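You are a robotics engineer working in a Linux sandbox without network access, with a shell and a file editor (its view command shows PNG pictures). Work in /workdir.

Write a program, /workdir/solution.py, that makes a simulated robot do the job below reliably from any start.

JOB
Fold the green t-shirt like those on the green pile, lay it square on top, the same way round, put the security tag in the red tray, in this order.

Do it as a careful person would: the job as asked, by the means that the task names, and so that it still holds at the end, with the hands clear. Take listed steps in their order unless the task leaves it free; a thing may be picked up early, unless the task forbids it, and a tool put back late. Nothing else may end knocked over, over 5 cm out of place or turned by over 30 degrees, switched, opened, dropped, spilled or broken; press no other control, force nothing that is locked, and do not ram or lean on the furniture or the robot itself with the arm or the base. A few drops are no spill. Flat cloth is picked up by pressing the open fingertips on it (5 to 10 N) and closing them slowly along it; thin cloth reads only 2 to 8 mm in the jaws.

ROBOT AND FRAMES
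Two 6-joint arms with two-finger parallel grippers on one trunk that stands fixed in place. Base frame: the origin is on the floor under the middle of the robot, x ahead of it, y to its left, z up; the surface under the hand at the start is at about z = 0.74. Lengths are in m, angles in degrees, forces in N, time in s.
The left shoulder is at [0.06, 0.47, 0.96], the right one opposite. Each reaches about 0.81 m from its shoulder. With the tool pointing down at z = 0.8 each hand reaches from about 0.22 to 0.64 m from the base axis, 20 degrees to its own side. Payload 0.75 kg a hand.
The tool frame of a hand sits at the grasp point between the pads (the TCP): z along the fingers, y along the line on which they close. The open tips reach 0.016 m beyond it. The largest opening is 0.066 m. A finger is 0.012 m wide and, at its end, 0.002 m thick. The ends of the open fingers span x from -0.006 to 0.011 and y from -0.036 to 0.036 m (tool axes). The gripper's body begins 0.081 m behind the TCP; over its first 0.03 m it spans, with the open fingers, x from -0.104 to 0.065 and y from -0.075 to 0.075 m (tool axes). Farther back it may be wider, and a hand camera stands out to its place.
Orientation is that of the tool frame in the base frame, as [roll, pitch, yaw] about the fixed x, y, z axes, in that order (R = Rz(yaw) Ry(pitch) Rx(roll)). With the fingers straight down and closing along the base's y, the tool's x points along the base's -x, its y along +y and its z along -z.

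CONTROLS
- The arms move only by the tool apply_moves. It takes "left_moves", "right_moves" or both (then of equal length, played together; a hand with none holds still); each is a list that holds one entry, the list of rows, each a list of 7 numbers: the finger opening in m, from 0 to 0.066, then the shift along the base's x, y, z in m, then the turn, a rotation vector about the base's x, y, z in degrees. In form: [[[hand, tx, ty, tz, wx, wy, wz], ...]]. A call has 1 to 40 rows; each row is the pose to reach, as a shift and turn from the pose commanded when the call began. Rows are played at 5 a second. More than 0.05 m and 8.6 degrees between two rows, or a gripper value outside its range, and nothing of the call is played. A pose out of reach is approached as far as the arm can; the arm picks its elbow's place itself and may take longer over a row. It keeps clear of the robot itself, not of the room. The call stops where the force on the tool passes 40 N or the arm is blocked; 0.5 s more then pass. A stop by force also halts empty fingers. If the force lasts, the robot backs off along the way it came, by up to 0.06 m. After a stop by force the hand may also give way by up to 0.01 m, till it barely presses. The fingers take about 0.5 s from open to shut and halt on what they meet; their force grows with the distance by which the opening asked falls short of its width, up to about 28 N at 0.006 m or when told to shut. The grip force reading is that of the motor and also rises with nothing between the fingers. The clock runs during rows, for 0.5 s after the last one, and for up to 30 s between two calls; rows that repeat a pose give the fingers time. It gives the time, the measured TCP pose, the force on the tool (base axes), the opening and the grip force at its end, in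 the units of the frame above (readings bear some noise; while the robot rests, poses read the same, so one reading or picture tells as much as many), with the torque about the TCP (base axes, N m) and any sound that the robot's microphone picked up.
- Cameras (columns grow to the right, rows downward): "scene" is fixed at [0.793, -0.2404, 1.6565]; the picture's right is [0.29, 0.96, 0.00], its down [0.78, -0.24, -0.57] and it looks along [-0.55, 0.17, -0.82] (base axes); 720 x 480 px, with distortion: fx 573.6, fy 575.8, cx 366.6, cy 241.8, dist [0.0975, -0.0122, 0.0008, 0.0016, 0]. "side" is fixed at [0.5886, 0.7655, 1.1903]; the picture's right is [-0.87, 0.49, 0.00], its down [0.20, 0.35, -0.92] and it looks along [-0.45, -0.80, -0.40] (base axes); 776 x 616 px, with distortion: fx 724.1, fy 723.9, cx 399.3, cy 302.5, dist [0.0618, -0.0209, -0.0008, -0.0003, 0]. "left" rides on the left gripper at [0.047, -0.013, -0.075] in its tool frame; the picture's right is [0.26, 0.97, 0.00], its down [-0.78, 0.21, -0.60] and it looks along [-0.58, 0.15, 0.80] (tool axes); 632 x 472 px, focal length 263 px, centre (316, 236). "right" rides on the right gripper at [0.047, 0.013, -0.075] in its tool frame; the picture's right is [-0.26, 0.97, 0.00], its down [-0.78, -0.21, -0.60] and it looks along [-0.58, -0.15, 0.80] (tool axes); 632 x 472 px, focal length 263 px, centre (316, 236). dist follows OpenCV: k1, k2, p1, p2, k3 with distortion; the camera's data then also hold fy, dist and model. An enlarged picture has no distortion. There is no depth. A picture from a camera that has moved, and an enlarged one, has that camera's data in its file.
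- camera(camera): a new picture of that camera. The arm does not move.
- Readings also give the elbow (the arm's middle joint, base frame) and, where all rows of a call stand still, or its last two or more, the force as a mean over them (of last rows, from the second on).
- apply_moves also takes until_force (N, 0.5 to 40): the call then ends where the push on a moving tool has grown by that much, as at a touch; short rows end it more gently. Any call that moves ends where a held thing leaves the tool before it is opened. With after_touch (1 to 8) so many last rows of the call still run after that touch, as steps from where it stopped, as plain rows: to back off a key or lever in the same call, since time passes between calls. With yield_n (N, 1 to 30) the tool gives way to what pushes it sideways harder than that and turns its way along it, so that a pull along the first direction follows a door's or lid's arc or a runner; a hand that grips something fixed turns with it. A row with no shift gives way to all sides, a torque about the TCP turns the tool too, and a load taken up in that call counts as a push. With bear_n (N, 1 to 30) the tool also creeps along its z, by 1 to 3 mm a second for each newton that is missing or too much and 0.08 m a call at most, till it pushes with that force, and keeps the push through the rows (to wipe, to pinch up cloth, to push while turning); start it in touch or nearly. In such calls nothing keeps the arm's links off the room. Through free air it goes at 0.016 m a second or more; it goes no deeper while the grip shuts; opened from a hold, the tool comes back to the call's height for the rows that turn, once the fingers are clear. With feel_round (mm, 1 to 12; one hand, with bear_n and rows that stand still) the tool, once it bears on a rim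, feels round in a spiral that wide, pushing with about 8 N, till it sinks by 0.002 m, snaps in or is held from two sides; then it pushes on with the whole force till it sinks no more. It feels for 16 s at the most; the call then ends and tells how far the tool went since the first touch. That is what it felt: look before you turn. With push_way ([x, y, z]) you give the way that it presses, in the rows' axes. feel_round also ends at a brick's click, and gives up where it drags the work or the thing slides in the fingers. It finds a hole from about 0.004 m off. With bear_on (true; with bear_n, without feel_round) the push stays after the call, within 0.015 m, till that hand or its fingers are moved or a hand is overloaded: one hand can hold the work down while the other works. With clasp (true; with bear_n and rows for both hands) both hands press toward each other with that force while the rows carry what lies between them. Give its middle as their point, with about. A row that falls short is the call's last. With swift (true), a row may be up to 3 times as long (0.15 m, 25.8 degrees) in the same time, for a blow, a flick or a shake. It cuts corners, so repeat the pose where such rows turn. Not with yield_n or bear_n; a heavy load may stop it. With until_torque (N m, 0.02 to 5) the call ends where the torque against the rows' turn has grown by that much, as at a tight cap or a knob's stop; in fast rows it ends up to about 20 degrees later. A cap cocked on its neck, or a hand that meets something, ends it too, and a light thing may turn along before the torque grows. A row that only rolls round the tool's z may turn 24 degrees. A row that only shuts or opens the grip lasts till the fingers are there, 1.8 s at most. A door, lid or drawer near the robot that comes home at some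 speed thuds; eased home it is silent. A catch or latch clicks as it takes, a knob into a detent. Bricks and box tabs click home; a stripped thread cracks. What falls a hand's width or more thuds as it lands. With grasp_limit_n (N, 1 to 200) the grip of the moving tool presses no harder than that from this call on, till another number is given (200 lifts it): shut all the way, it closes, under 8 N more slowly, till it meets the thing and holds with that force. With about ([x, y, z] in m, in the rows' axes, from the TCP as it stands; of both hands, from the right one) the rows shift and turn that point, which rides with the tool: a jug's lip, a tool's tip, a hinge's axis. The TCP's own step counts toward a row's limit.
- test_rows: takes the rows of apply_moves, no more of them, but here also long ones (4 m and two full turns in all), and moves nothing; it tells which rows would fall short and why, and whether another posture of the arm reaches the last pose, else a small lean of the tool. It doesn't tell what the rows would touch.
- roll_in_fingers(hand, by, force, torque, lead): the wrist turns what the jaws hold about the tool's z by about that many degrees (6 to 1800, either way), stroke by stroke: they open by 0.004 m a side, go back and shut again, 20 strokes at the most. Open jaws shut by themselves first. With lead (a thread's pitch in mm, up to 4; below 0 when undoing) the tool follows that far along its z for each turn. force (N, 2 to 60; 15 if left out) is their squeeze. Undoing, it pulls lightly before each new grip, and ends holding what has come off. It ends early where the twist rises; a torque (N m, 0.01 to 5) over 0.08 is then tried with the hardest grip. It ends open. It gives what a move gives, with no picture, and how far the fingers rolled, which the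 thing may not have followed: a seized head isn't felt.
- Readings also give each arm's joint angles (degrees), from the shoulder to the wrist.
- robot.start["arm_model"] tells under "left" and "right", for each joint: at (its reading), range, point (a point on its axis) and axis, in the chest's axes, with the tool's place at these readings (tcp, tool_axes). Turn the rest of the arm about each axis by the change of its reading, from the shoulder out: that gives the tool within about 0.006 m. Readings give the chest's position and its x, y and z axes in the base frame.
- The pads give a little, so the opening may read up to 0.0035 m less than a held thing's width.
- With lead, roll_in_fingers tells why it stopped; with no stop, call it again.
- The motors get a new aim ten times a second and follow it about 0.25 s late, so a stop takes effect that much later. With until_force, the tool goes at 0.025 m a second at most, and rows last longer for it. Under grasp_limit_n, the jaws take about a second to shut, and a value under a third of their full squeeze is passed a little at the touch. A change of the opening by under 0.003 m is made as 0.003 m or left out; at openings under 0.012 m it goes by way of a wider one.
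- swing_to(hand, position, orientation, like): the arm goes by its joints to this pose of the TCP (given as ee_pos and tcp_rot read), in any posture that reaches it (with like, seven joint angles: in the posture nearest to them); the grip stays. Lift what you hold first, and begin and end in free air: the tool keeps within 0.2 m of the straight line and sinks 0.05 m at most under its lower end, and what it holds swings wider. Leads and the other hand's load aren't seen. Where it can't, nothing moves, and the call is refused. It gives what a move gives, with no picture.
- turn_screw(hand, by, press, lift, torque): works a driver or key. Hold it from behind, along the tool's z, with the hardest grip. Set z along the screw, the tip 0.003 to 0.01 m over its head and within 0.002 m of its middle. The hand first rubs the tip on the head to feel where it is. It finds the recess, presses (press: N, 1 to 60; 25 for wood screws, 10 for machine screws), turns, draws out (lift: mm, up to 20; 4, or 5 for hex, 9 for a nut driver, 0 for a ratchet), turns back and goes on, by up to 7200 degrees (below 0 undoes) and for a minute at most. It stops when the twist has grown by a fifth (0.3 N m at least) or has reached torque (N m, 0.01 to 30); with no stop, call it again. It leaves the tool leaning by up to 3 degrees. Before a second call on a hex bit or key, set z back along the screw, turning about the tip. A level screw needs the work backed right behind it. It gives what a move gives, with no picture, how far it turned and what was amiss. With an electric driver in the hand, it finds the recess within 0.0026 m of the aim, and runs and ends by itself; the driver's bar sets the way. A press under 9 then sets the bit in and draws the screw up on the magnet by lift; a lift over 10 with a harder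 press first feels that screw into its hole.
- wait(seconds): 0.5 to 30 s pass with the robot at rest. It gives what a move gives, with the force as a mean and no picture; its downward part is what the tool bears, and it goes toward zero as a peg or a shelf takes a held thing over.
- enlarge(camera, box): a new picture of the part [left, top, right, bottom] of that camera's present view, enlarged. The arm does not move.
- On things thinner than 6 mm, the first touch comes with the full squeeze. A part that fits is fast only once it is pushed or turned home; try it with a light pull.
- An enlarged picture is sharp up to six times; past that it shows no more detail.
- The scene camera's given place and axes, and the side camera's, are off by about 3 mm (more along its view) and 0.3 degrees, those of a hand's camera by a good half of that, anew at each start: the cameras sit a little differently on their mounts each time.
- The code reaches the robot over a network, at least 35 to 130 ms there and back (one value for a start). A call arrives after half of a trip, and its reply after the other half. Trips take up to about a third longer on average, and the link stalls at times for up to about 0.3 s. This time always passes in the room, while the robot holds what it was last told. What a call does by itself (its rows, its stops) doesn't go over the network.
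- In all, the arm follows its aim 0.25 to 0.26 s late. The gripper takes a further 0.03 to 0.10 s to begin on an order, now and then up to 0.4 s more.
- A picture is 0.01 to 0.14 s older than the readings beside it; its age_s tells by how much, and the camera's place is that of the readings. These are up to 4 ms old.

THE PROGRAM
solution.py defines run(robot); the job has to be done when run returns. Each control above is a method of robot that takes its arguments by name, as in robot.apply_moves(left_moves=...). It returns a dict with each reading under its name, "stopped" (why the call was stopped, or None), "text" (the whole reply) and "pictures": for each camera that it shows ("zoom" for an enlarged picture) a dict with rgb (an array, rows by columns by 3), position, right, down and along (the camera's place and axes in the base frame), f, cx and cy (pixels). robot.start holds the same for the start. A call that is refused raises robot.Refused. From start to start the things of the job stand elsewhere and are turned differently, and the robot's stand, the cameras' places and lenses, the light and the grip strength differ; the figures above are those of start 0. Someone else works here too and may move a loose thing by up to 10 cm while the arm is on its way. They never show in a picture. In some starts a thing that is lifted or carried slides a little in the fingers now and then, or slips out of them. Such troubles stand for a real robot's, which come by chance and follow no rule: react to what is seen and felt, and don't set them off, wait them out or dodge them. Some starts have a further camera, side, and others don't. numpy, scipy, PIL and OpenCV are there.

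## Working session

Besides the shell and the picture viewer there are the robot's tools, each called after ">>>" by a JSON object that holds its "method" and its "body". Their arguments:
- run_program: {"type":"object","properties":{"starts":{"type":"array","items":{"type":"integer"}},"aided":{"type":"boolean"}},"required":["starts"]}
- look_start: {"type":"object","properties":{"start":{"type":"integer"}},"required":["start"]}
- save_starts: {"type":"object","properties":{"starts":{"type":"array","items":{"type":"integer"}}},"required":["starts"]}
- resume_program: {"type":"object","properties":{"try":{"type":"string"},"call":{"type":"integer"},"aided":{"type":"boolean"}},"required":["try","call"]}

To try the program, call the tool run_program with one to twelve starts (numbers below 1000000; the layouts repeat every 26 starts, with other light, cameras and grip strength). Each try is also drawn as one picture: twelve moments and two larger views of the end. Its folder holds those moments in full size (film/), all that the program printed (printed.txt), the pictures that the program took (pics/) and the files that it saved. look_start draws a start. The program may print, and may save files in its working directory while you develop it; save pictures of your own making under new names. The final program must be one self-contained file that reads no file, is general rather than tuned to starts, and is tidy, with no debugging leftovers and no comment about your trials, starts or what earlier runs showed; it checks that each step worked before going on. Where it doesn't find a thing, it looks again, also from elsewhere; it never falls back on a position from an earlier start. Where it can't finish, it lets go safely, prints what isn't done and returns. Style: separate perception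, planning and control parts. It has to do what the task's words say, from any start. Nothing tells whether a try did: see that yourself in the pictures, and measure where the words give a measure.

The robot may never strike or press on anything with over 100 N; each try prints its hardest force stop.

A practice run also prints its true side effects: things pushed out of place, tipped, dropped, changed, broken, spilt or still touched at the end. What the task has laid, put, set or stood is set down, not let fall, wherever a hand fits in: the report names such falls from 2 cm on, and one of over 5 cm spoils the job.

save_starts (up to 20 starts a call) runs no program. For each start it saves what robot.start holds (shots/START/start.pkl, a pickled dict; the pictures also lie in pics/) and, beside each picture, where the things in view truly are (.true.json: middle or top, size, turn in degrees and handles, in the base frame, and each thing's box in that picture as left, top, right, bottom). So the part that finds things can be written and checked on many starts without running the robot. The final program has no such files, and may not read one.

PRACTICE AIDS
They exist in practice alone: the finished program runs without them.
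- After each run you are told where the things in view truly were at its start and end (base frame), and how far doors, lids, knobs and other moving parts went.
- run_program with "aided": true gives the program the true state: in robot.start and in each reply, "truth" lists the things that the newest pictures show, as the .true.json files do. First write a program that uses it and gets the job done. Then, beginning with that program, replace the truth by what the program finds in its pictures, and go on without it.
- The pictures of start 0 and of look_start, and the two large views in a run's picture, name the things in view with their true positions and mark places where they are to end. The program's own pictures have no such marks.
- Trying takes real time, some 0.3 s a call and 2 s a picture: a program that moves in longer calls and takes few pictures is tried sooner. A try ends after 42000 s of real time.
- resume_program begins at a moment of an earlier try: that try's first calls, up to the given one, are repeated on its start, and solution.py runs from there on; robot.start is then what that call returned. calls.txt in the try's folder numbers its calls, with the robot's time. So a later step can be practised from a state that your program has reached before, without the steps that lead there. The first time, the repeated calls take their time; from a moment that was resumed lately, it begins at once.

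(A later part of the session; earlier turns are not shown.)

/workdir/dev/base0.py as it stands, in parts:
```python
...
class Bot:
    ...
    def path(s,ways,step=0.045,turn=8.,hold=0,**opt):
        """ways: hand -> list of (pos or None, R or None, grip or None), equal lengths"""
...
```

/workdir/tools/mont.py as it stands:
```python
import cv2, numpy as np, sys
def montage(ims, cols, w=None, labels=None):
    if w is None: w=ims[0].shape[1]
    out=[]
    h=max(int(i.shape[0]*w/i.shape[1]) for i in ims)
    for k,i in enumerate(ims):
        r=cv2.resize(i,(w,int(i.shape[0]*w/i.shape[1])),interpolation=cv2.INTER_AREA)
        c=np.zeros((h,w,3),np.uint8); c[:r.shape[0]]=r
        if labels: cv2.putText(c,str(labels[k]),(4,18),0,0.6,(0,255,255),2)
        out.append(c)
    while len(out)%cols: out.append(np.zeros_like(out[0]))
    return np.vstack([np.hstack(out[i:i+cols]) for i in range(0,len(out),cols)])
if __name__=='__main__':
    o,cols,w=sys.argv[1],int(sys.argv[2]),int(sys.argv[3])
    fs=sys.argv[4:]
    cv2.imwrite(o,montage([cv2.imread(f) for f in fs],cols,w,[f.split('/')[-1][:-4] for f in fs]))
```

View /workdir/view/a.png

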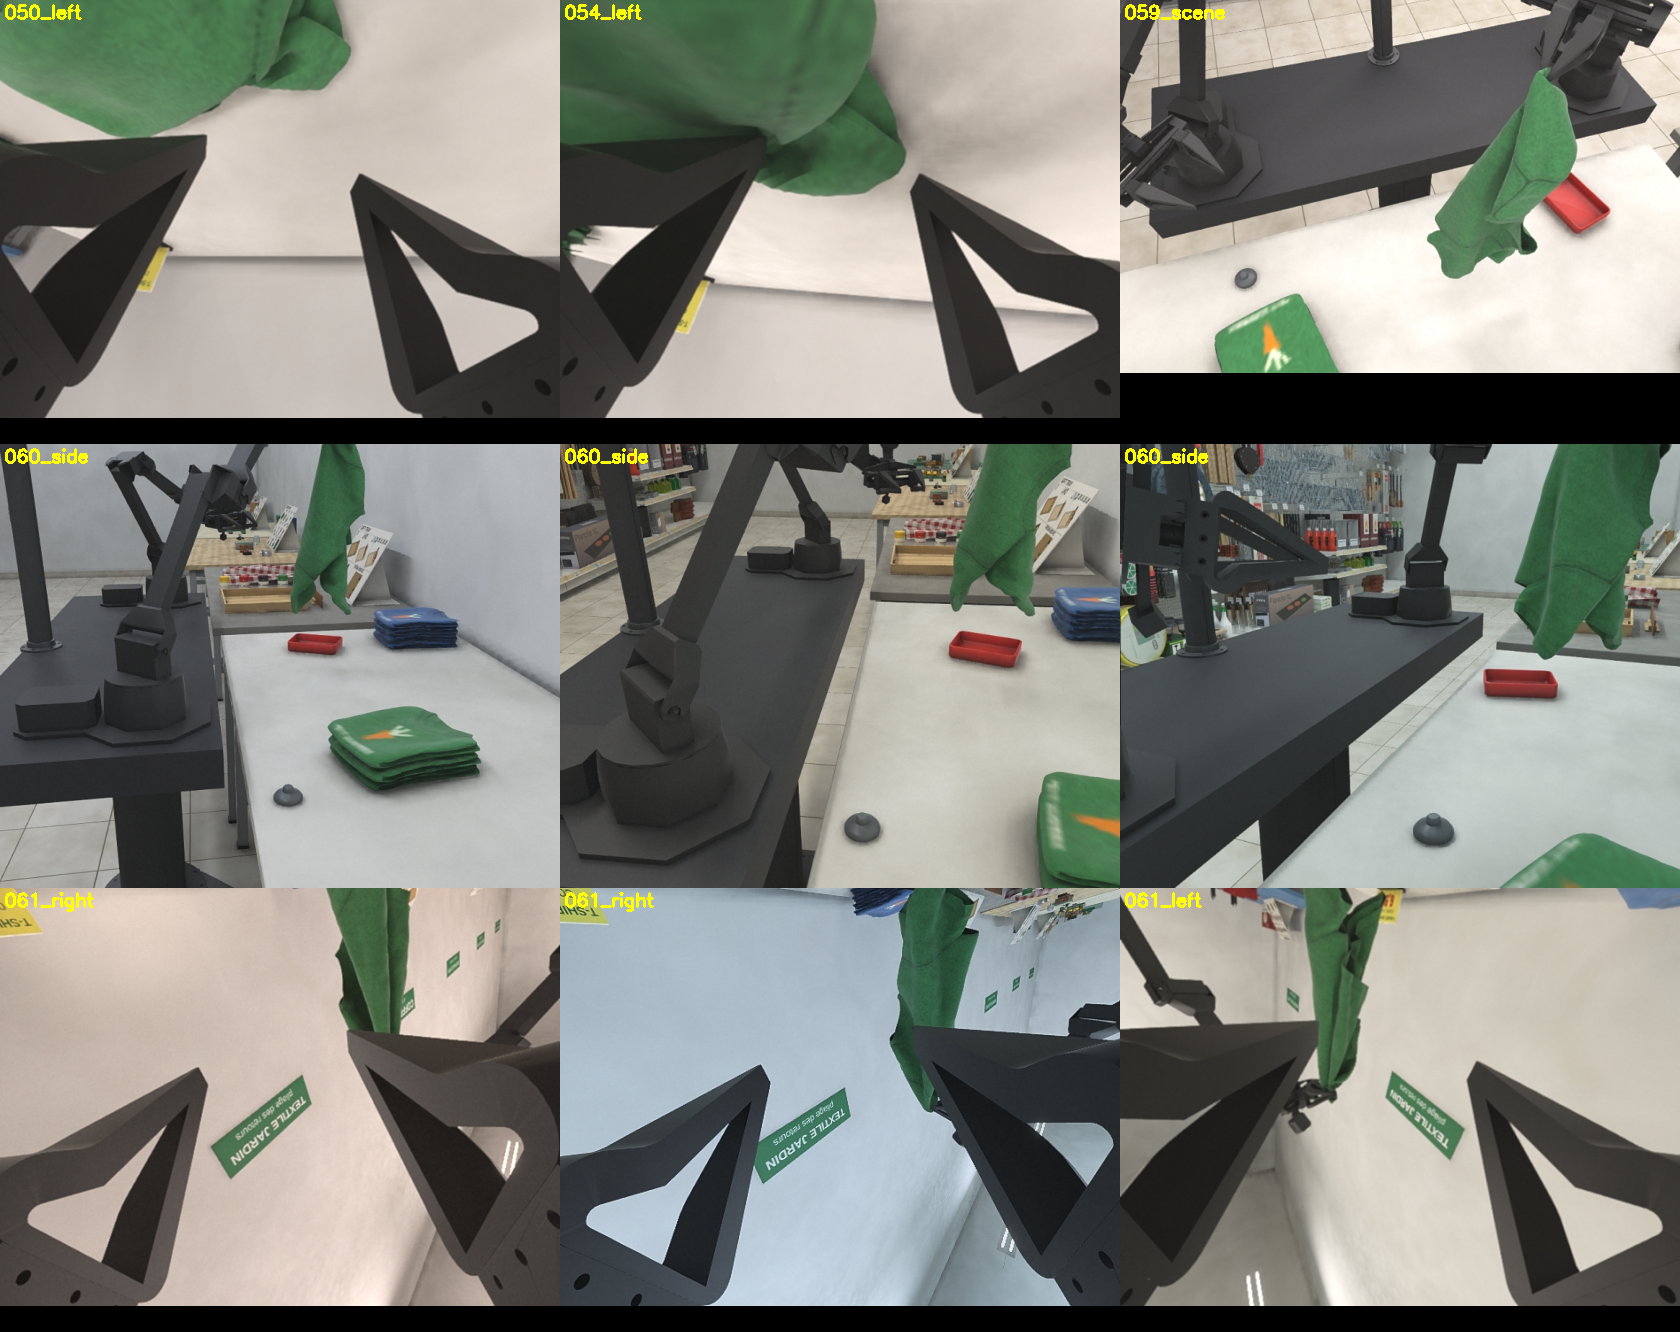

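```bash
cd /workdir; ls runs/005_start21 | head -5; python3 -c "
import sys; sys.path.insert(0,'tools')
from mont import *
import pickle
I=[pickle.load(open(f'runs/005_start21/cal_{k:02d}_{h}.pkl','rb'))['pictures'][h]['rgb'][:,:,::-1] for h in('left','right') for k in (0,1,2,12)]
cv2.imwrite('view/a.png',montage(I,4,480))"
```

```text
cal_00_left.pkl
cal_00_right.pkl
cal_01_left.pkl
cal_01_right.pkl
cal_02_left.pkl
```

View /workdir/view/a.png

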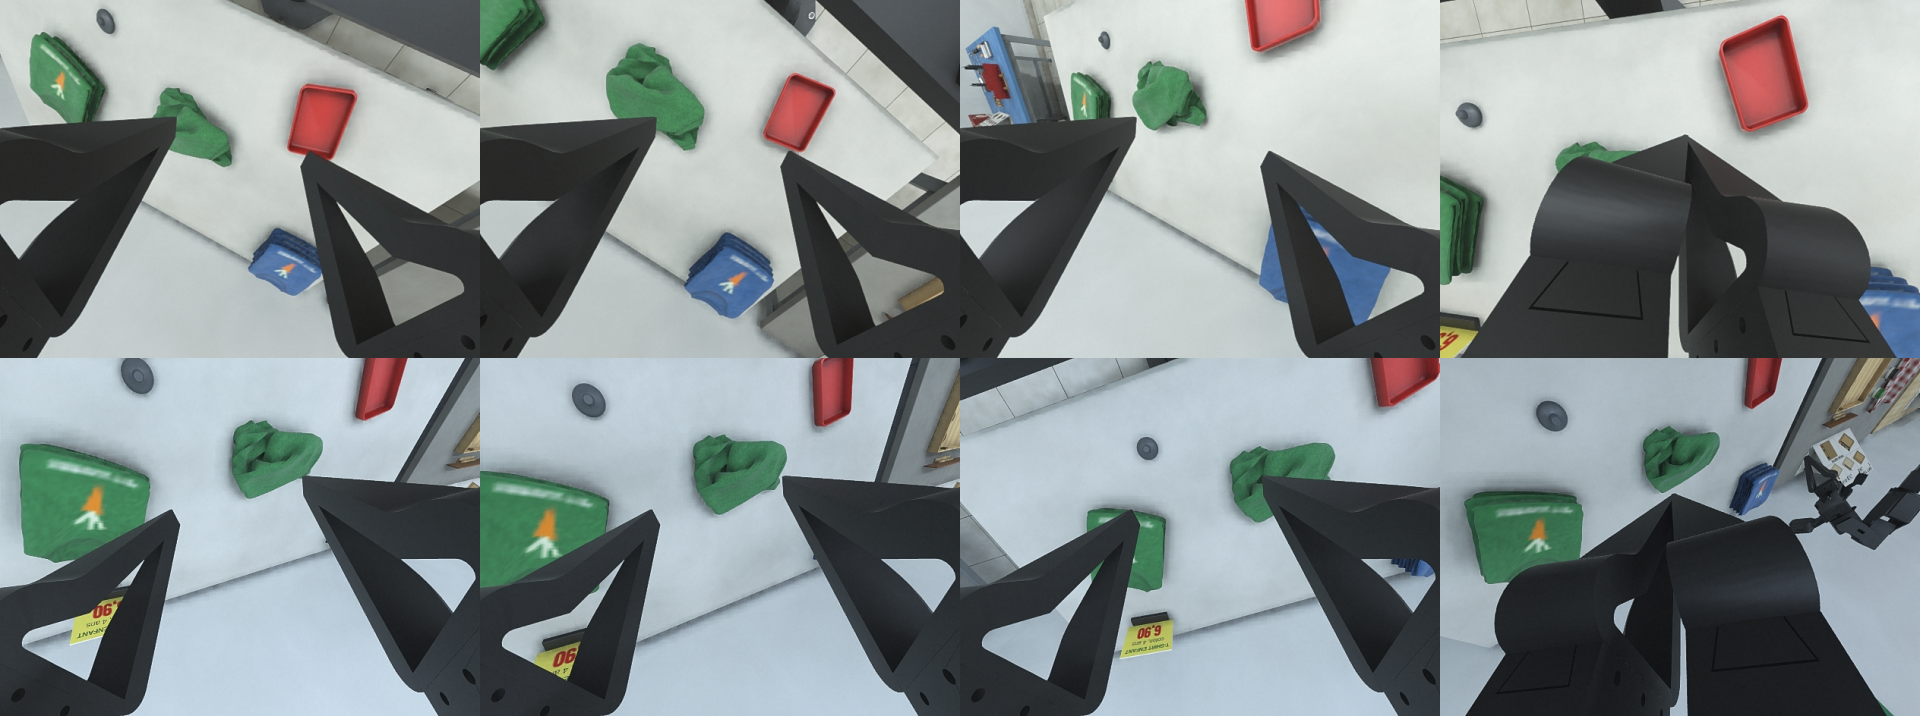

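```bash
cd /workdir; cat > tools/fitcal.py <<'E'
import numpy as np, pickle, sys, glob
from scipy.spatial.transform import Rotation as Rot
from scipy.optimize import least_squares
np.set_printoptions(precision=2,suppress=True,linewidth=200)
def rrect(a,b,r,z):
    t=np.linspace(0,np.pi/2,6); P=[]
    for k,(sx,sy) in enumerate([(1,1),(-1,1),(-1,-1),(1,-1)]):
        P+= [[sx*(a-r)+r*np.cos(u+k*np.pi/2),sy*(b-r)+r*np.sin(u+k*np.pi/2),z] for u in t]
    return np.array(P)
def shape(t):
    if t['name']=='red tray': P=np.r_[rrect(.05,.07,.012,.015),rrect(.047,.067,.012,-.015)]
    elif t['name']=='security tag': P=np.r_[rrect(.023,.023,.023,-.011),rrect(.023,.023,.023,-.005),rrect(.006,.006,.006,.012)]
    else: return None
    return Rot.from_euler('z',t['yaw'],degrees=True).apply(P)+t['centre']
def joints(model,q):
    """axes and points in base frame, tool"""
    at=np.array(model['at']); P=np.array(model['point'])+[0,0,0.96]; A=np.array(model['axis'])
    R=np.eye(3); t=np.zeros(3); ax=[];pt=[]
    for j in (0,1,3,4,5,6):
        a=R@A[j]; p=R@P[j]+t; ax.append(a); pt.append(p)
        D=Rot.from_rotvec(a*np.radians(q[j]-at[j])).as_matrix(); R=D@R; t=D@(t-p)+p
    return np.array(ax),np.array(pt)
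def load(d,h):
    st=int(d.split('start')[-1]); s0=pickle.load(open(f'shots/{st}/start.pkl','rb'))
    V=[]; qp=np.array(s0[h+'_joint angles'])
    for f in sorted(glob.glob(f'{d}/cal_??_{h}.pkl')):
        r=pickle.load(open(f,'rb')); p=r['pictures'][h]; q=np.array(r[h+'_joint angles'])
        ax,pt=joints(s0['arm_model'][h],q)
        tcp=np.array(r[h+'_ee_pos'])
        ms=[(0.8,(pt[1]+pt[2])/2,1),(0.6,(pt[2]+pt[4])/2,2),(0.9,(pt[4]+tcp)/2,5)]
        tq=np.array([sum(np.cross(c-pt[j],[0,0,-9.8*m])@ax[j] for m,c,l in ms if l>=j) for j in range(6)])
        obs=[(shape(t),t['box'],t['name']) for t in r['truth'] if 'box' in t and 'centre' in t and t['name'] in('red tray','security tag')]
        if h=='left' : pass
        V.append(dict(p=p,q=q,ax=ax,pt=pt,tq=tq,obs=obs,tcp=tcp,dq=np.sign(np.delete(q-qp,2)),Rt=Rot.from_euler('xyz',r[h+'_tcp_rot'],degrees=True).as_matrix())); qp=q
    return V
def res(v,w,dt):
    p=v['p']; R=np.array([p['right'],p['down'],p['along']])@Rot.from_rotvec(w).as_matrix().T; C=p['position']+dt; out=[]
    for P,b,n in v['obs']:
        if b[0]<=0 or b[1]<=0 or b[2]>=632 or b[3]>=472: continue
        q=(P-C)@R.T; uv=q[:,:2]/q[:,2:]*p['f']+[p['cx'],p['cy']]
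        out+=list(np.r_[uv.min(0),uv.max(0)]-b)
    return out
def apply(v,dj,x):
    w=v['ax'].T@dj; C=v['p']['position']
    dt=sum(np.cross(v['ax'][j],C-v['pt'][j])*dj[j] for j in range(6))
    return w+v['Rt']@x[:3],dt+v['Rt']@x[3:6]
if __name__=='__main__':
  for d in sorted(glob.glob('runs/005_*')):
    for h in('left','right'):
        V=load(d,h); line=f'{d[9:]:8s}{h:6s}'
        def m0(x): return [(v['Rt']@x[:3],v['Rt']@x[3:6]) for v in V]
        def m1(x): return [apply(v,x[:6],x[6:12]*0.1) for v in V]
        def m2(x): return [apply(v,x[:6]+x[12:18]*v['tq']*0.3,x[6:12]*0.1) for v in V]
        def m3(x): return [apply(v,x[:6]+x[12:18]*v['tq']*0.3+x[18:24]*v['dq']*0.3,x[6:12]*0.1) for v in V]
        def m4(x): return [apply(v,x[:6],x[6:12]) for v in V]
        for m,n in((m0,6),(m1,12),(m4,12),(m2,18),(m3,24)):
            f=lambda x: np.concatenate([res(v,*a) for v,a in zip(V,m(x))]+[x*20])
            s=least_squares(f,np.zeros(n),loss='soft_l1'); r=s.fun[:-n]
            line+=f' {np.sqrt(np.mean(r**2)):.2f}'
            if m is m0: x0=s.x
            if m is m1: x1=s.x
        print(line,len(r),'tool',np.degrees(x0[:3]),x0[3:]*1000,'joint',np.degrees(x1[:6]))
E
python3 tools/fitcal.py
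```

```text
Traceback (most recent call last):
  File "/workdir/tools/fitcal.py", line 50, in <module>
    V=load(d,h); line=f'{d[9:]:8s}{h:6s}'
  File "/workdir/tools/fitcal.py", line 27, in load
    r=pickle.load(open(f,'rb')); p=r['pictures'][h]; q=np.array(r[h+'_joint angles'])
                                                                ~^^^^^^^^^^^^^^^^^^^
KeyError: 'left_joint angles'
```

```bash
cd /workdir; python3 - <<'E'
import re
s=open('tools/fitcal.py').read()
s=s.replace("""    for f in sorted(glob.glob(f'{d}/cal_??_{h}.pkl')):
        r=pickle.load(open(f,'rb')); p=r['pictures'][h];""","""    L=pickle.load(open(d+'/log.pkl','rb'))
    for k,f in enumerate(sorted(glob.glob(f'{d}/cal_??_{h}.pkl'))):
        r=pickle.load(open(f,'rb')); r={**L[k][1],**r}; p=r['pictures'][h];""")
open('tools/fitcal.py','w').write(s)
E
python3 -c "
import pickle; r=pickle.load(open('runs/005_start0/cal_00_left.pkl','rb')); print(r.keys(), r['text'])"; python3 tools/fitcal.py
```

```text
dict_keys(['stopped', 'text', 'taken', 'truth', 'pictures']) taken
start0  left   nan nan nan nan nan 0 tool [0. 0. 0.] [0. 0. 0.] joint [0. 0. 0. 0. 0. 0.]
start0  right  nan nan nan nan nan 0 tool [0. 0. 0.] [0. 0. 0.] joint [0. 0. 0. 0. 0. 0.]
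start10 left   nan nan nan nan nan 0 tool [0. 0. 0.] [0. 0. 0.] joint [0. 0. 0. 0. 0. 0.]
start10 right  nan nan nan nan nan 0 tool [0. 0. 0.] [0. 0. 0.] joint [0. 0. 0. 0. 0. 0.]
start13 left   nan nan nan nan nan 0 tool [0. 0. 0.] [0. 0. 0.] joint [0. 0. 0. 0. 0. 0.]
start13 right  nan nan nan nan nan 0 tool [0. 0. 0.] [0. 0. 0.] joint [0. 0. 0. 0. 0. 0.]
start21 left   nan nan nan nan nan 0 tool [0. 0. 0.] [0. 0. 0.] joint [0. 0. 0. 0. 0. 0.]
start21 right  nan nan nan nan nan 0 tool [0. 0. 0.] [0. 0. 0.] joint [0. 0. 0. 0. 0. 0.]
start25 left   nan nan nan nan nan 0 tool [0. 0. 0.] [0. 0. 0.] joint [0. 0. 0. 0. 0. 0.]
start25 right  nan nan nan nan nan 0 tool [0. 0. 0.] [0. 0. 0.] joint [0. 0. 0. 0. 0. 0.]
start4  left   nan nan nan nan nan 0 tool [0. 0. 0.] [0. 0. 0.] joint [0. 0. 0. 0. 0. 0.]
start4  right  nan nan nan nan nan 0 tool [0. 0. 0.] [0. 0. 0.] joint [0. 0. 0. 0. 0. 0.]
numpy/_core/fromnumeric.py:3860: RuntimeWarning: Mean of empty slice.
  return _methods._mean(a, axis=axis, dtype=dtype,
numpy/_core/_methods.py:144: RuntimeWarning: invalid value encountered in scalar divide
  ret = ret.dtype.type(ret / rcount)
```

```bash
cd /workdir; python3 -c "
import pickle; r=pickle.load(open('runs/005_start0/cal_00_left.pkl','rb')); print(r['taken'],[ (t['name'],list(t)) for t in r['truth']], list(r['pictures']['left']))"; ls runs/005_start0/pics | head -12 | tr '\n' ' '
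```

```text
 [('green t-shirt', ['name', 'centre', 'corners', 'top_z', 'own_corners', 'lies_open', 'neck']), ('security tag', ['name', 'centre', 'size', 'yaw', 'tilt', 'foot_top_z']), ('red tray', ['name', 'top', 'size', 'yaw']), ('folded green t-shirt', ['name', 'centre', 'size', 'yaw', 'tilt', 'foot_top_z']), ('folded green t-shirt', ['name', 'centre', 'size', 'yaw', 'tilt', 'foot_top_z']), ('folded green t-shirt', ['name', 'centre', 'size', 'yaw', 'tilt', 'foot_top_z']), ('red tray', ['name', 'centre', 'size', 'yaw', 'tilt', 'foot_top_z'])] ['position', 'right', 'down', 'along', 'f', 'cx', 'cy', 'age_s', 'rgb']
000_left.json 000_left.png 000_right.json 000_right.png 000_scene.json 000_scene.png 000_side.json 000_side.png 002_left.json 002_left.png 003_right.json 003_right.png 
```

```bash
cd /workdir; python3 - <<'E'
s=open('tools/fitcal.py').read()
s=s.replace("import numpy as np, pickle","import cv2, numpy as np, pickle")
a=s.index("        obs=[(shape"); b=s.index("        if h=='left' : pass")
s=s[:a]+"        obs=detect(p,TR)\n"+s[b:]
s=s.replace("    L=pickle.load(open(d+'/log.pkl','rb'))\n","""    L=pickle.load(open(d+'/log.pkl','rb')); TR={}
    for f in glob.glob(f'{d}/cal_*.pkl'):
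        for t in pickle.load(open(f,'rb'))['truth']:
            if 'centre' in t and (t['name']!='folded green t-shirt' or t['centre'][2]>0.79): TR[t['name']]=t
""")
a=s.index("    for P,b,n in v['obs']"); b=s.index("    return out")
s=s[:a]+"""    for P,b,n in v['obs']:
        q=(P-C)@R.T; uv=q[:,:2]/q[:,2:]*p['f']+[p['cx'],p['cy']]
        out+=list((uv@b[0].T).max(0)-b[1])
"""+s[b:]
s=s.replace("def load(d,h):","""DIRS=np.array([[np.cos(a),np.sin(a)] for a in np.arange(8)*np.pi/4])
def detect(p,TR):
    im=p['rgb'].astype(np.float32); r,g,b=im.transpose(2,0,1); R=np.array([p['right'],p['down'],p['along']]); obs=[]
    tab=np.percentile(im.reshape(-1,3),75,axis=0); dark=(im.max(2)<0.27*tab.max())&(r<g*1.3)
    dark=cv2.morphologyEx(dark.astype(np.uint8),cv2.MORPH_OPEN,np.ones((21,21),np.uint8)); dark=cv2.dilate(dark,np.ones((9,9),np.uint8))
    dark[:2]=1;dark[-2:]=1;dark[:,:2]=1;dark[:,-2:]=1
    for name,m in (('red tray',(r>1.6*g*tab[0]/tab[1])&(r>1.5*b)),('security tag',(im/tab).max(2)<0.68)):
        if name not in TR: continue
        P=shape(TR[name]); q=(P-p['position'])@R.T
        if q[:,2].min()<0.05: continue
        uv=q[:,:2]/q[:,2:]*p['f']+[p['cx'],p['cy']]; A=cv2.contourArea(cv2.convexHull(uv.astype(np.float32)))
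        n,lab,st,cen=cv2.connectedComponentsWithStats(m.astype(np.uint8))
        for i in range(1,n):
            if 0.6<st[i,4]/A<1.6 and np.linalg.norm(cen[i]-uv.mean(0))<70 and not dark[lab==i].any():
                pts=np.argwhere(lab==i)[:,::-1]+0.5
                obs.append((P,(DIRS,(pts@DIRS.T).max(0)+0.3),name)); break
    return obs
def load(d,h):""")
open('tools/fitcal.py','w').write(s)
E
python3 tools/fitcal.py
```

```text
start0  left   5.20 0.84 0.83 0.78 0.78 144 tool [ 1.43 -2.62  0.78] [22.86 -9.74 -4.91] joint [-0.68 -0.16  0.18  2.45 -0.6  -0.98]
start0  right  12.66 1.05 1.04 1.03 0.88 120 tool [-4.71 -2.91 -0.92] [29.63  5.55 -4.79] joint [-1.96 -0.41 -1.37  5.75  2.19 -1.65]
start10 left   2.07 1.83 1.83 1.82 1.73 160 tool [-0.61  0.75 -0.4 ] [-1.05 -5.95 -3.91] joint [-0.24 -0.27  0.01  0.07  0.71  0.11]
start10 right  1.70 0.73 0.73 0.63 0.61 136 tool [-0.43  1.85  0.05] [-11.74  -8.33  -7.28] joint [-0.49 -0.14  0.54 -0.45  0.54 -0.94]
start13 left   6.33 1.42 1.39 1.29 1.00 136 tool [-0.05  3.36  3.12] [ -7.98  20.71 -16.38] joint [-0.48 -0.07 -0.54 -1.3   3.38 -2.67]
start13 right  2.70 1.87 1.86 1.87 1.85 136 tool [0.61 1.43 1.86] [-11.22  -1.29  -4.95] joint [ 0.09 -0.21  0.06 -0.94  0.67  1.5 ]
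start21 left   4.88 1.73 1.71 1.68 1.62 112 tool [ 2.64 -0.2  -1.77] [-4.21 -5.98 -5.13] joint [-0.07  0.25 -0.4   1.67 -1.71  1.85]
start21 right  5.15 0.98 0.97 0.79 0.73 112 tool [-2.87 -0.6  -2.62] [-4.26 -2.28 -1.08] joint [ 0.43  0.7  -1.38  1.29 -1.88 -2.29]
start25 left   3.94 1.26 1.25 1.12 1.08 96 tool [ 0.09 -3.68 -0.5 ] [ 19.61 -15.52   2.02] joint [ 0.01 -0.26 -0.16  1.55 -1.45  1.76]
start25 right  6.80 1.00 1.00 0.97 0.94 152 tool [ 5.1   1.86 -2.34] [ 10.25  31.02 -12.64] joint [ 0.26  0.72 -1.33 -1.62  3.48 -2.54]
start4  left   4.88 1.13 1.12 1.10 1.03 128 tool [ 4.44  1.69 -0.61] [-18.22   7.89  -7.34] joint [-1.09  0.17  0.08  3.54 -0.43 -1.99]
start4  right  1.24 0.67 0.65 0.63 0.55 80 tool [0.95 0.48 0.66] [ 0.49  9.85 -9.46] joint [ 0.64 -0.72 -0.02  0.24  1.13 -0.23]
```

```bash
cd /workdir; mkdir -p src
cat > src/a_geometry.py <<'E'
"""Fold the green t-shirt, lay it on the green pile, put the security tag in the red tray."""
from collections import namedtuple

import cv2
import numpy as np
from scipy import ndimage
from scipy.optimize import least_squares, minimize
from scipy.spatial.transform import Rotation

# ======================================================================
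# Geometry and kinematics
# ======================================================================

HANDS = ("left", "right")
SIDE = {"left": 1.0, "right": -1.0}
OTHER = {"left": "right", "right": "left"}
SHOULDER = {hand: np.array([0.06, 0.47 * SIDE[hand], 0.96]) for hand in HANDS}
UPPER_ARM, FOREARM, WRIST = 0.30594, 0.3, 0.2
UPPER_ARM_BEND = 11.31
JOINT_LOW = np.array([-170.0, -100.0, 14.0, -170.0, -100.0, -170.0])
JOINT_HIGH = np.array([170.0, 68.0, 170.0, 170.0, 122.0, 170.0])
FINGERS_DOWN = np.diag([-1.0, 1.0, -1.0])
TIP = 0.016                 # the fingertips reach this far beyond the TCP
OPEN = 0.066
TABLE_Z = 0.74
UP = np.array([0.0, 0.0, 1.0])

Pose = namedtuple("Pose", "p R")


class Trouble(Exception):
    """A step did not work."""


def rot_z(degrees):
    c, s = np.cos(np.radians(degrees)), np.sin(np.radians(degrees))
    return np.array([[c, -s, 0.0], [s, c, 0.0], [0.0, 0.0, 1.0]])


def rot_y(degrees):
    c, s = np.cos(np.radians(degrees)), np.sin(np.radians(degrees))
    return np.array([[c, 0.0, s], [0.0, 1.0, 0.0], [-s, 0.0, c]])


def turn_matrix(vector):
    """The rotation of a rotation vector in degrees."""
    return cv2.Rodrigues(np.radians(np.asarray(vector, float)))[0]


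def turn_vector(matrix):
    return Rotation.from_matrix(matrix).as_rotvec(degrees=True)


def wrap(degrees):
    return (degrees + 180.0) % 360.0 - 180.0


def bearing(vector):
    return np.degrees(np.arctan2(vector[1], vector[0]))


def direction(degrees):
    return np.array([np.cos(np.radians(degrees)), np.sin(np.radians(degrees))])


def unit(vector):
    return vector / (np.linalg.norm(vector) + 1e-12)


def across(vector):
    """The plane vector a quarter turn to the left."""
    return np.array([-vector[1], vector[0]])


def distance(a, b):
    return float(np.linalg.norm(np.asarray(a) - np.asarray(b)))


def at(xy, z):
    return np.array([xy[0], xy[1], z], float)


def placed(points, frame):
    """Plane points given in a frame (x, y, yaw), in the base frame."""
    return np.asarray(points, float) @ rot_z(frame[2])[:2, :2].T + np.asarray(frame[:2])


def seen_from(points, frame):
    """Plane points given in the base frame, in a frame (x, y, yaw)."""
    return (np.asarray(points, float) - np.asarray(frame[:2])) @ rot_z(frame[2])[:2, :2]


def tool(yaw, lean=0.0, lean_to=None):
    """Fingers down, closing across the heading yaw, then leaning to point toward lean_to."""
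    axis = at(-across(direction(yaw if lean_to is None else lean_to)), 0.0)
    return turn_matrix(axis * lean) @ rot_z(yaw) @ FINGERS_DOWN


def heading(hand, point):
    return bearing(np.asarray(point)[:2] - SHOULDER[hand][:2])


def arm_points(hand, q):
    """Elbow and wrist centre at the joint angles q."""
    waist = rot_z(q[0])
    elbow = SHOULDER[hand] + UPPER_ARM * waist @ rot_y(q[1] + UPPER_ARM_BEND)[:, 2]
    return elbow, elbow + FOREARM * waist @ rot_y(q[1] + q[2])[:, 2]


def forward(hand, q):
    R = rot_z(q[0]) @ rot_y(q[1] + q[2]) @ rot_z(q[3]) @ rot_y(q[4]) @ rot_z(q[5])
    return Pose(arm_points(hand, q)[1] + WRIST * R[:, 2], R)


def inverse(hand, pose):
    """Joint angles with the elbow up and the forearm unflipped; too far a pose stretches the arm."""
    v = pose.p - WRIST * pose.R[:, 2] - SHOULDER[hand]
    out, span = np.hypot(v[0], v[1]), np.linalg.norm(v)
    cosine = (UPPER_ARM ** 2 + span ** 2 - FOREARM ** 2) / (2 * UPPER_ARM * span)
    upper = np.arctan2(out, v[2]) - np.arccos(np.clip(cosine, -1.0, 1.0))
    fore = np.degrees(np.arctan2(out - UPPER_ARM * np.sin(upper), v[2] - UPPER_ARM * np.cos(upper)))
    shoulder = np.degrees(upper) - UPPER_ARM_BEND
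    W = (rot_z(bearing(v)) @ rot_y(fore)).T @ pose.R
    roll, spin = bearing(W[:2, 2]), bearing((-W[2, 0], W[2, 1]))
    pitch = np.degrees(np.arccos(np.clip(W[2, 2], -1.0, 1.0)))
    if abs(roll) > 110.0:
        roll, pitch, spin = wrap(roll + 180.0), -pitch, wrap(spin + 180.0)
    return np.array([bearing(v), shoulder, fore - shoulder, roll, pitch, spin])


def leeway(hand, pose):
    """Degrees by which the arm stays inside its limits and off its stretched postures."""
    q = inverse(hand, pose)
    return min((q - JOINT_LOW).min(), (JOINT_HIGH - q).min(), q[4] - 8.0, 80.0 - abs(q[3]))


class ArmErrors:
    """The offsets between an arm's read and true joint angles, and of its camera on its mount."""

    def __init__(self, hand, values=None):
        self.hand = hand
        self.values = np.zeros(12) if values is None else np.asarray(values, float)

    def shifted(self, pose, sign, q=None):
        q = inverse(self.hand, pose) if q is None else q
        before, after = forward(self.hand, q), forward(self.hand, q + sign * self.values[:6])
        return Pose(pose.p + after.p - before.p, after.R @ before.R.T @ pose.R)

    def true(self, read, q=None):
        return self.shifted(read, 1.0, q)

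    def read(self, true):
        return self.shifted(true, -1.0)

    def camera(self, read, camera, q=None):
        """The true pose of the camera whose pose was given beside the tool pose read."""
        true = self.true(read, q)
        offset = read.R.T @ (camera.p - read.p) + self.values[9:]
        return Pose(true.p + true.R @ offset, true.R @ turn_matrix(self.values[6:9]) @ read.R.T @ camera.R)
E
python3 - <<'E'
import pickle,sys
exec(open('/workdir/src/a_geometry.py').read())
np.set_printoptions(precision=2,suppress=True,linewidth=200)
L=pickle.load(open('/workdir/runs/005_start21/log.pkl','rb'))
for cmd,r,opt in L[:4]+L[-5:]:
  for h in HANDS:
    P=Pose(np.array(r[h+'_ee_pos']),Rotation.from_euler('xyz',r[h+'_tcp_rot'],degrees=True).as_matrix())
    q=inverse(h,P); qr=np.delete(r[h+'_joint angles'],2)*([-1,1,1,-1,1,-1] if h=='left' else 1)
    print(h,q-qr, (forward(h,qr).p-P.p)*1000, 'cmd-meas',inverse(h,Pose(*cmd[h]))-q if h in cmd else '')
E
```

```text
left [ 0.07 -0.1   0.14  0.02 -0.02 -0.05] [ 0.06 -0.73  0.3 ] cmd-meas [ 0.15 -0.52  0.87  0.02 -0.65  0.31]
right [-0.03 -0.16  0.05 -0.08 -0.07  0.  ] [-0.01  0.54 -0.79] cmd-meas [ 0.16 -0.63  0.29 -0.42 -0.23 -0.31]
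left [-0.06 -0.02  0.01  0.1  -0.01  0.01] [ 0.14  0.09 -0.02] cmd-meas [-0.32  0.09  0.26  0.11  0.13 -0.14]
right [-0.06 -0.04  0.09  0.03 -0.03  0.04] [-0.08  0.41  0.09] cmd-meas [ 0.09  0.36 -0.67 -0.26  0.41  0.03]
left [-0.01 -0.05  0.02 -0.05 -0.   -0.06] [ 0.15  0.2  -0.35] cmd-meas [-0.49 -0.49  0.47  0.72 -0.73  1.12]
right [ 0.    0.02 -0.18  0.03  0.06  0.01] [-0.01 -0.08 -0.67] cmd-meas [ 0.05 -0.05  0.42 -0.15  0.12 -0.26]
left [-0.01 -0.1   0.14 -0.03 -0.09 -0.03] [ 0.36 -0.04  0.13] cmd-meas [-0.66 -0.61  0.67  0.86 -0.36 -0.57]
right [-0.08 -0.08  0.08  0.   -0.05 -0.  ] [ 0.05  0.36 -0.  ] cmd-meas [ 0.09 -0.55  0.97 -0.33 -0.38 -0.86]
left [-0.01 -0.07  0.03 -0.05 -0.04  0.04] [ 0.06  0.2  -0.6 ] cmd-meas [-0.42  0.15 -0.34  1.65 -1.23 -1.74]
right [-0.07 -0.12  0.1   0.01  0.04  0.04] [ 0.52  0.48 -0.08] cmd-meas [ 0.08 -0.87 -0.13 -0.21  0.1  -0.68]
left [-0.   -0.13  0.09 -0.13 -0.03  0.07] [ 0.16  0.2  -0.88] cmd-meas [-0.53  0.71 -0.21  2.43 -0.53 -2.37]
right [-0.01 -0.12  0.1   0.04 -0.01 -0.07] [ 0.58  0.05 -0.19] cmd-meas [ 0.22 -0.87 -0.13 -0.35  0.05 -0.56]
left [ 0.01 -0.13  0.17 -0.18 -0.11  0.13] [ 0.34  0.06 -0.55] cmd-meas [-0.53  0.41 -0.19  2.58 -0.15 -2.43]
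right [-0.01 -0.12  0.1   0.04 -0.01 -0.07] [ 0.58  0.05 -0.19] cmd-meas [ 0.22 -0.87 -0.13 -0.35  0.05 -0.56]
left [-0.02 -0.16  0.2  -0.06 -0.1  -0.03] [ 0.46  0.06 -0.67] cmd-meas [-0.31  0.04 -0.22  2.56  0.25 -2.57]
right [-0.01 -0.12  0.1   0.04 -0.01 -0.07] [ 0.58  0.05 -0.19] cmd-meas [ 0.22 -0.87 -0.13 -0.35  0.05 -0.56]
left [ 0.06 -1.26  2.3  -0.12 -1.14  0.08] [ 0.54 -0.98 -0.89] cmd-meas [-1.04  0.21 -4.79  1.52  0.28 -0.58]
right [-0.05 -0.02  0.01 -0.03  0.08  0.02] [ 0.23 -0.04 -0.11] cmd-meas [-0.13  0.33  1.29  0.72 -0.92 -1.53]
```

```bash
cd /workdir; python3 - <<'E'
import pickle,sys,glob
exec(open('/workdir/src/a_geometry.py').read())
np.set_printoptions(precision=2,suppress=True,linewidth=200)
def jt(h,q,F,T):
    P=forward(h,q); out=[]
    for j in range(6):
        d=np.zeros(6); d[j]=0.01; Q=forward(h,q+d)
        out.append(((Q.p-P.p)@F+np.radians(turn_vector(Q.R@P.R.T))@T)/np.radians(0.01))
    return np.array(out)
for d in sorted(glob.glob('runs/005_*'))[:4]:
  L=pickle.load(open(d+'/log.pkl','rb'))
  for h in HANDS:
    X=[];Y=[]
    for cmd,r,opt in L[:16]:
        P=Pose(np.array(r[h+'_ee_pos']),Rotation.from_euler('xyz',r[h+'_tcp_rot'],degrees=True).as_matrix())
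        q=inverse(h,P); Y.append(inverse(h,Pose(*cmd[h]))-q); X.append(jt(h,q,np.array(r[h+'_wrist_force']),np.array(r[h+'_wrist_torque'])))
    X=np.array(X);Y=np.array(Y); o=''
    for j in range(6):
        a=np.polyfit(X[:,j],Y[:,j],1); o+=f'| k{a[0]:6.2f} b{a[1]:5.2f} s{Y[:,j].std():.2f}>{(Y[:,j]-np.polyval(a,X[:,j])).std():.2f}'
    print(h[0],o)
E
```

```text
l | k  0.33 b-0.03 s0.37>0.35| k -0.37 b-0.24 s0.81>0.71| k -0.07 b 0.79 s1.07>1.06| k -0.13 b 0.67 s0.59>0.59| k -0.17 b-0.31 s0.45>0.42| k -4.93 b 0.17 s0.71>0.69
r | k  0.14 b 0.19 s0.24>0.23| k  0.34 b 0.15 s0.54>0.50| k -0.27 b-0.21 s0.76>0.44| k  0.04 b-0.42 s0.29>0.29| k  0.25 b-0.20 s0.50>0.37| k -2.86 b-0.14 s0.34>0.33
l | k -0.12 b-0.22 s0.21>0.21| k -0.16 b-0.18 s0.60>0.57| k -0.20 b 0.52 s0.90>0.78| k -0.56 b 0.55 s0.74>0.72| k  0.14 b-0.13 s0.45>0.41| k -3.05 b 0.09 s1.01>1.00
r | k  0.04 b 0.34 s0.29>0.29| k -0.51 b 0.05 s0.73>0.67| k -0.23 b 0.50 s0.64>0.50| k  0.69 b-0.60 s0.50>0.46| k  0.15 b-0.43 s0.52>0.49| k -2.20 b-0.56 s0.50>0.50
l | k -0.07 b-0.35 s0.35>0.35| k  0.00 b-0.43 s0.42>0.42| k -0.16 b 0.90 s0.52>0.39| k  0.10 b 0.72 s0.42>0.42| k  0.15 b-0.58 s0.53>0.48| k  5.41 b 0.32 s0.63>0.60
r | k  0.01 b 0.11 s0.27>0.27| k  0.10 b-0.03 s0.65>0.65| k -0.33 b 0.07 s1.00>0.71| k -0.28 b-0.31 s0.37>0.37| k  0.35 b-0.06 s0.55>0.33| k -5.52 b-0.06 s0.46>0.40
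l | k  0.13 b-0.29 s0.21>0.21| k -0.02 b 0.07 s0.58>0.58| k -0.17 b 0.21 s0.77>0.65| k  0.05 b 0.69 s0.65>0.65| k  0.05 b-0.26 s0.52>0.51| k-11.21 b-0.08 s0.91>0.83
r | k -0.09 b 0.31 s0.20>0.19| k -0.19 b 0.04 s0.58>0.57| k -0.21 b 0.21 s0.62>0.47| k -0.46 b-0.44 s0.23>0.18| k  0.21 b-0.07 s0.36>0.26| k  2.92 b-0.14 s0.49>0.48
```

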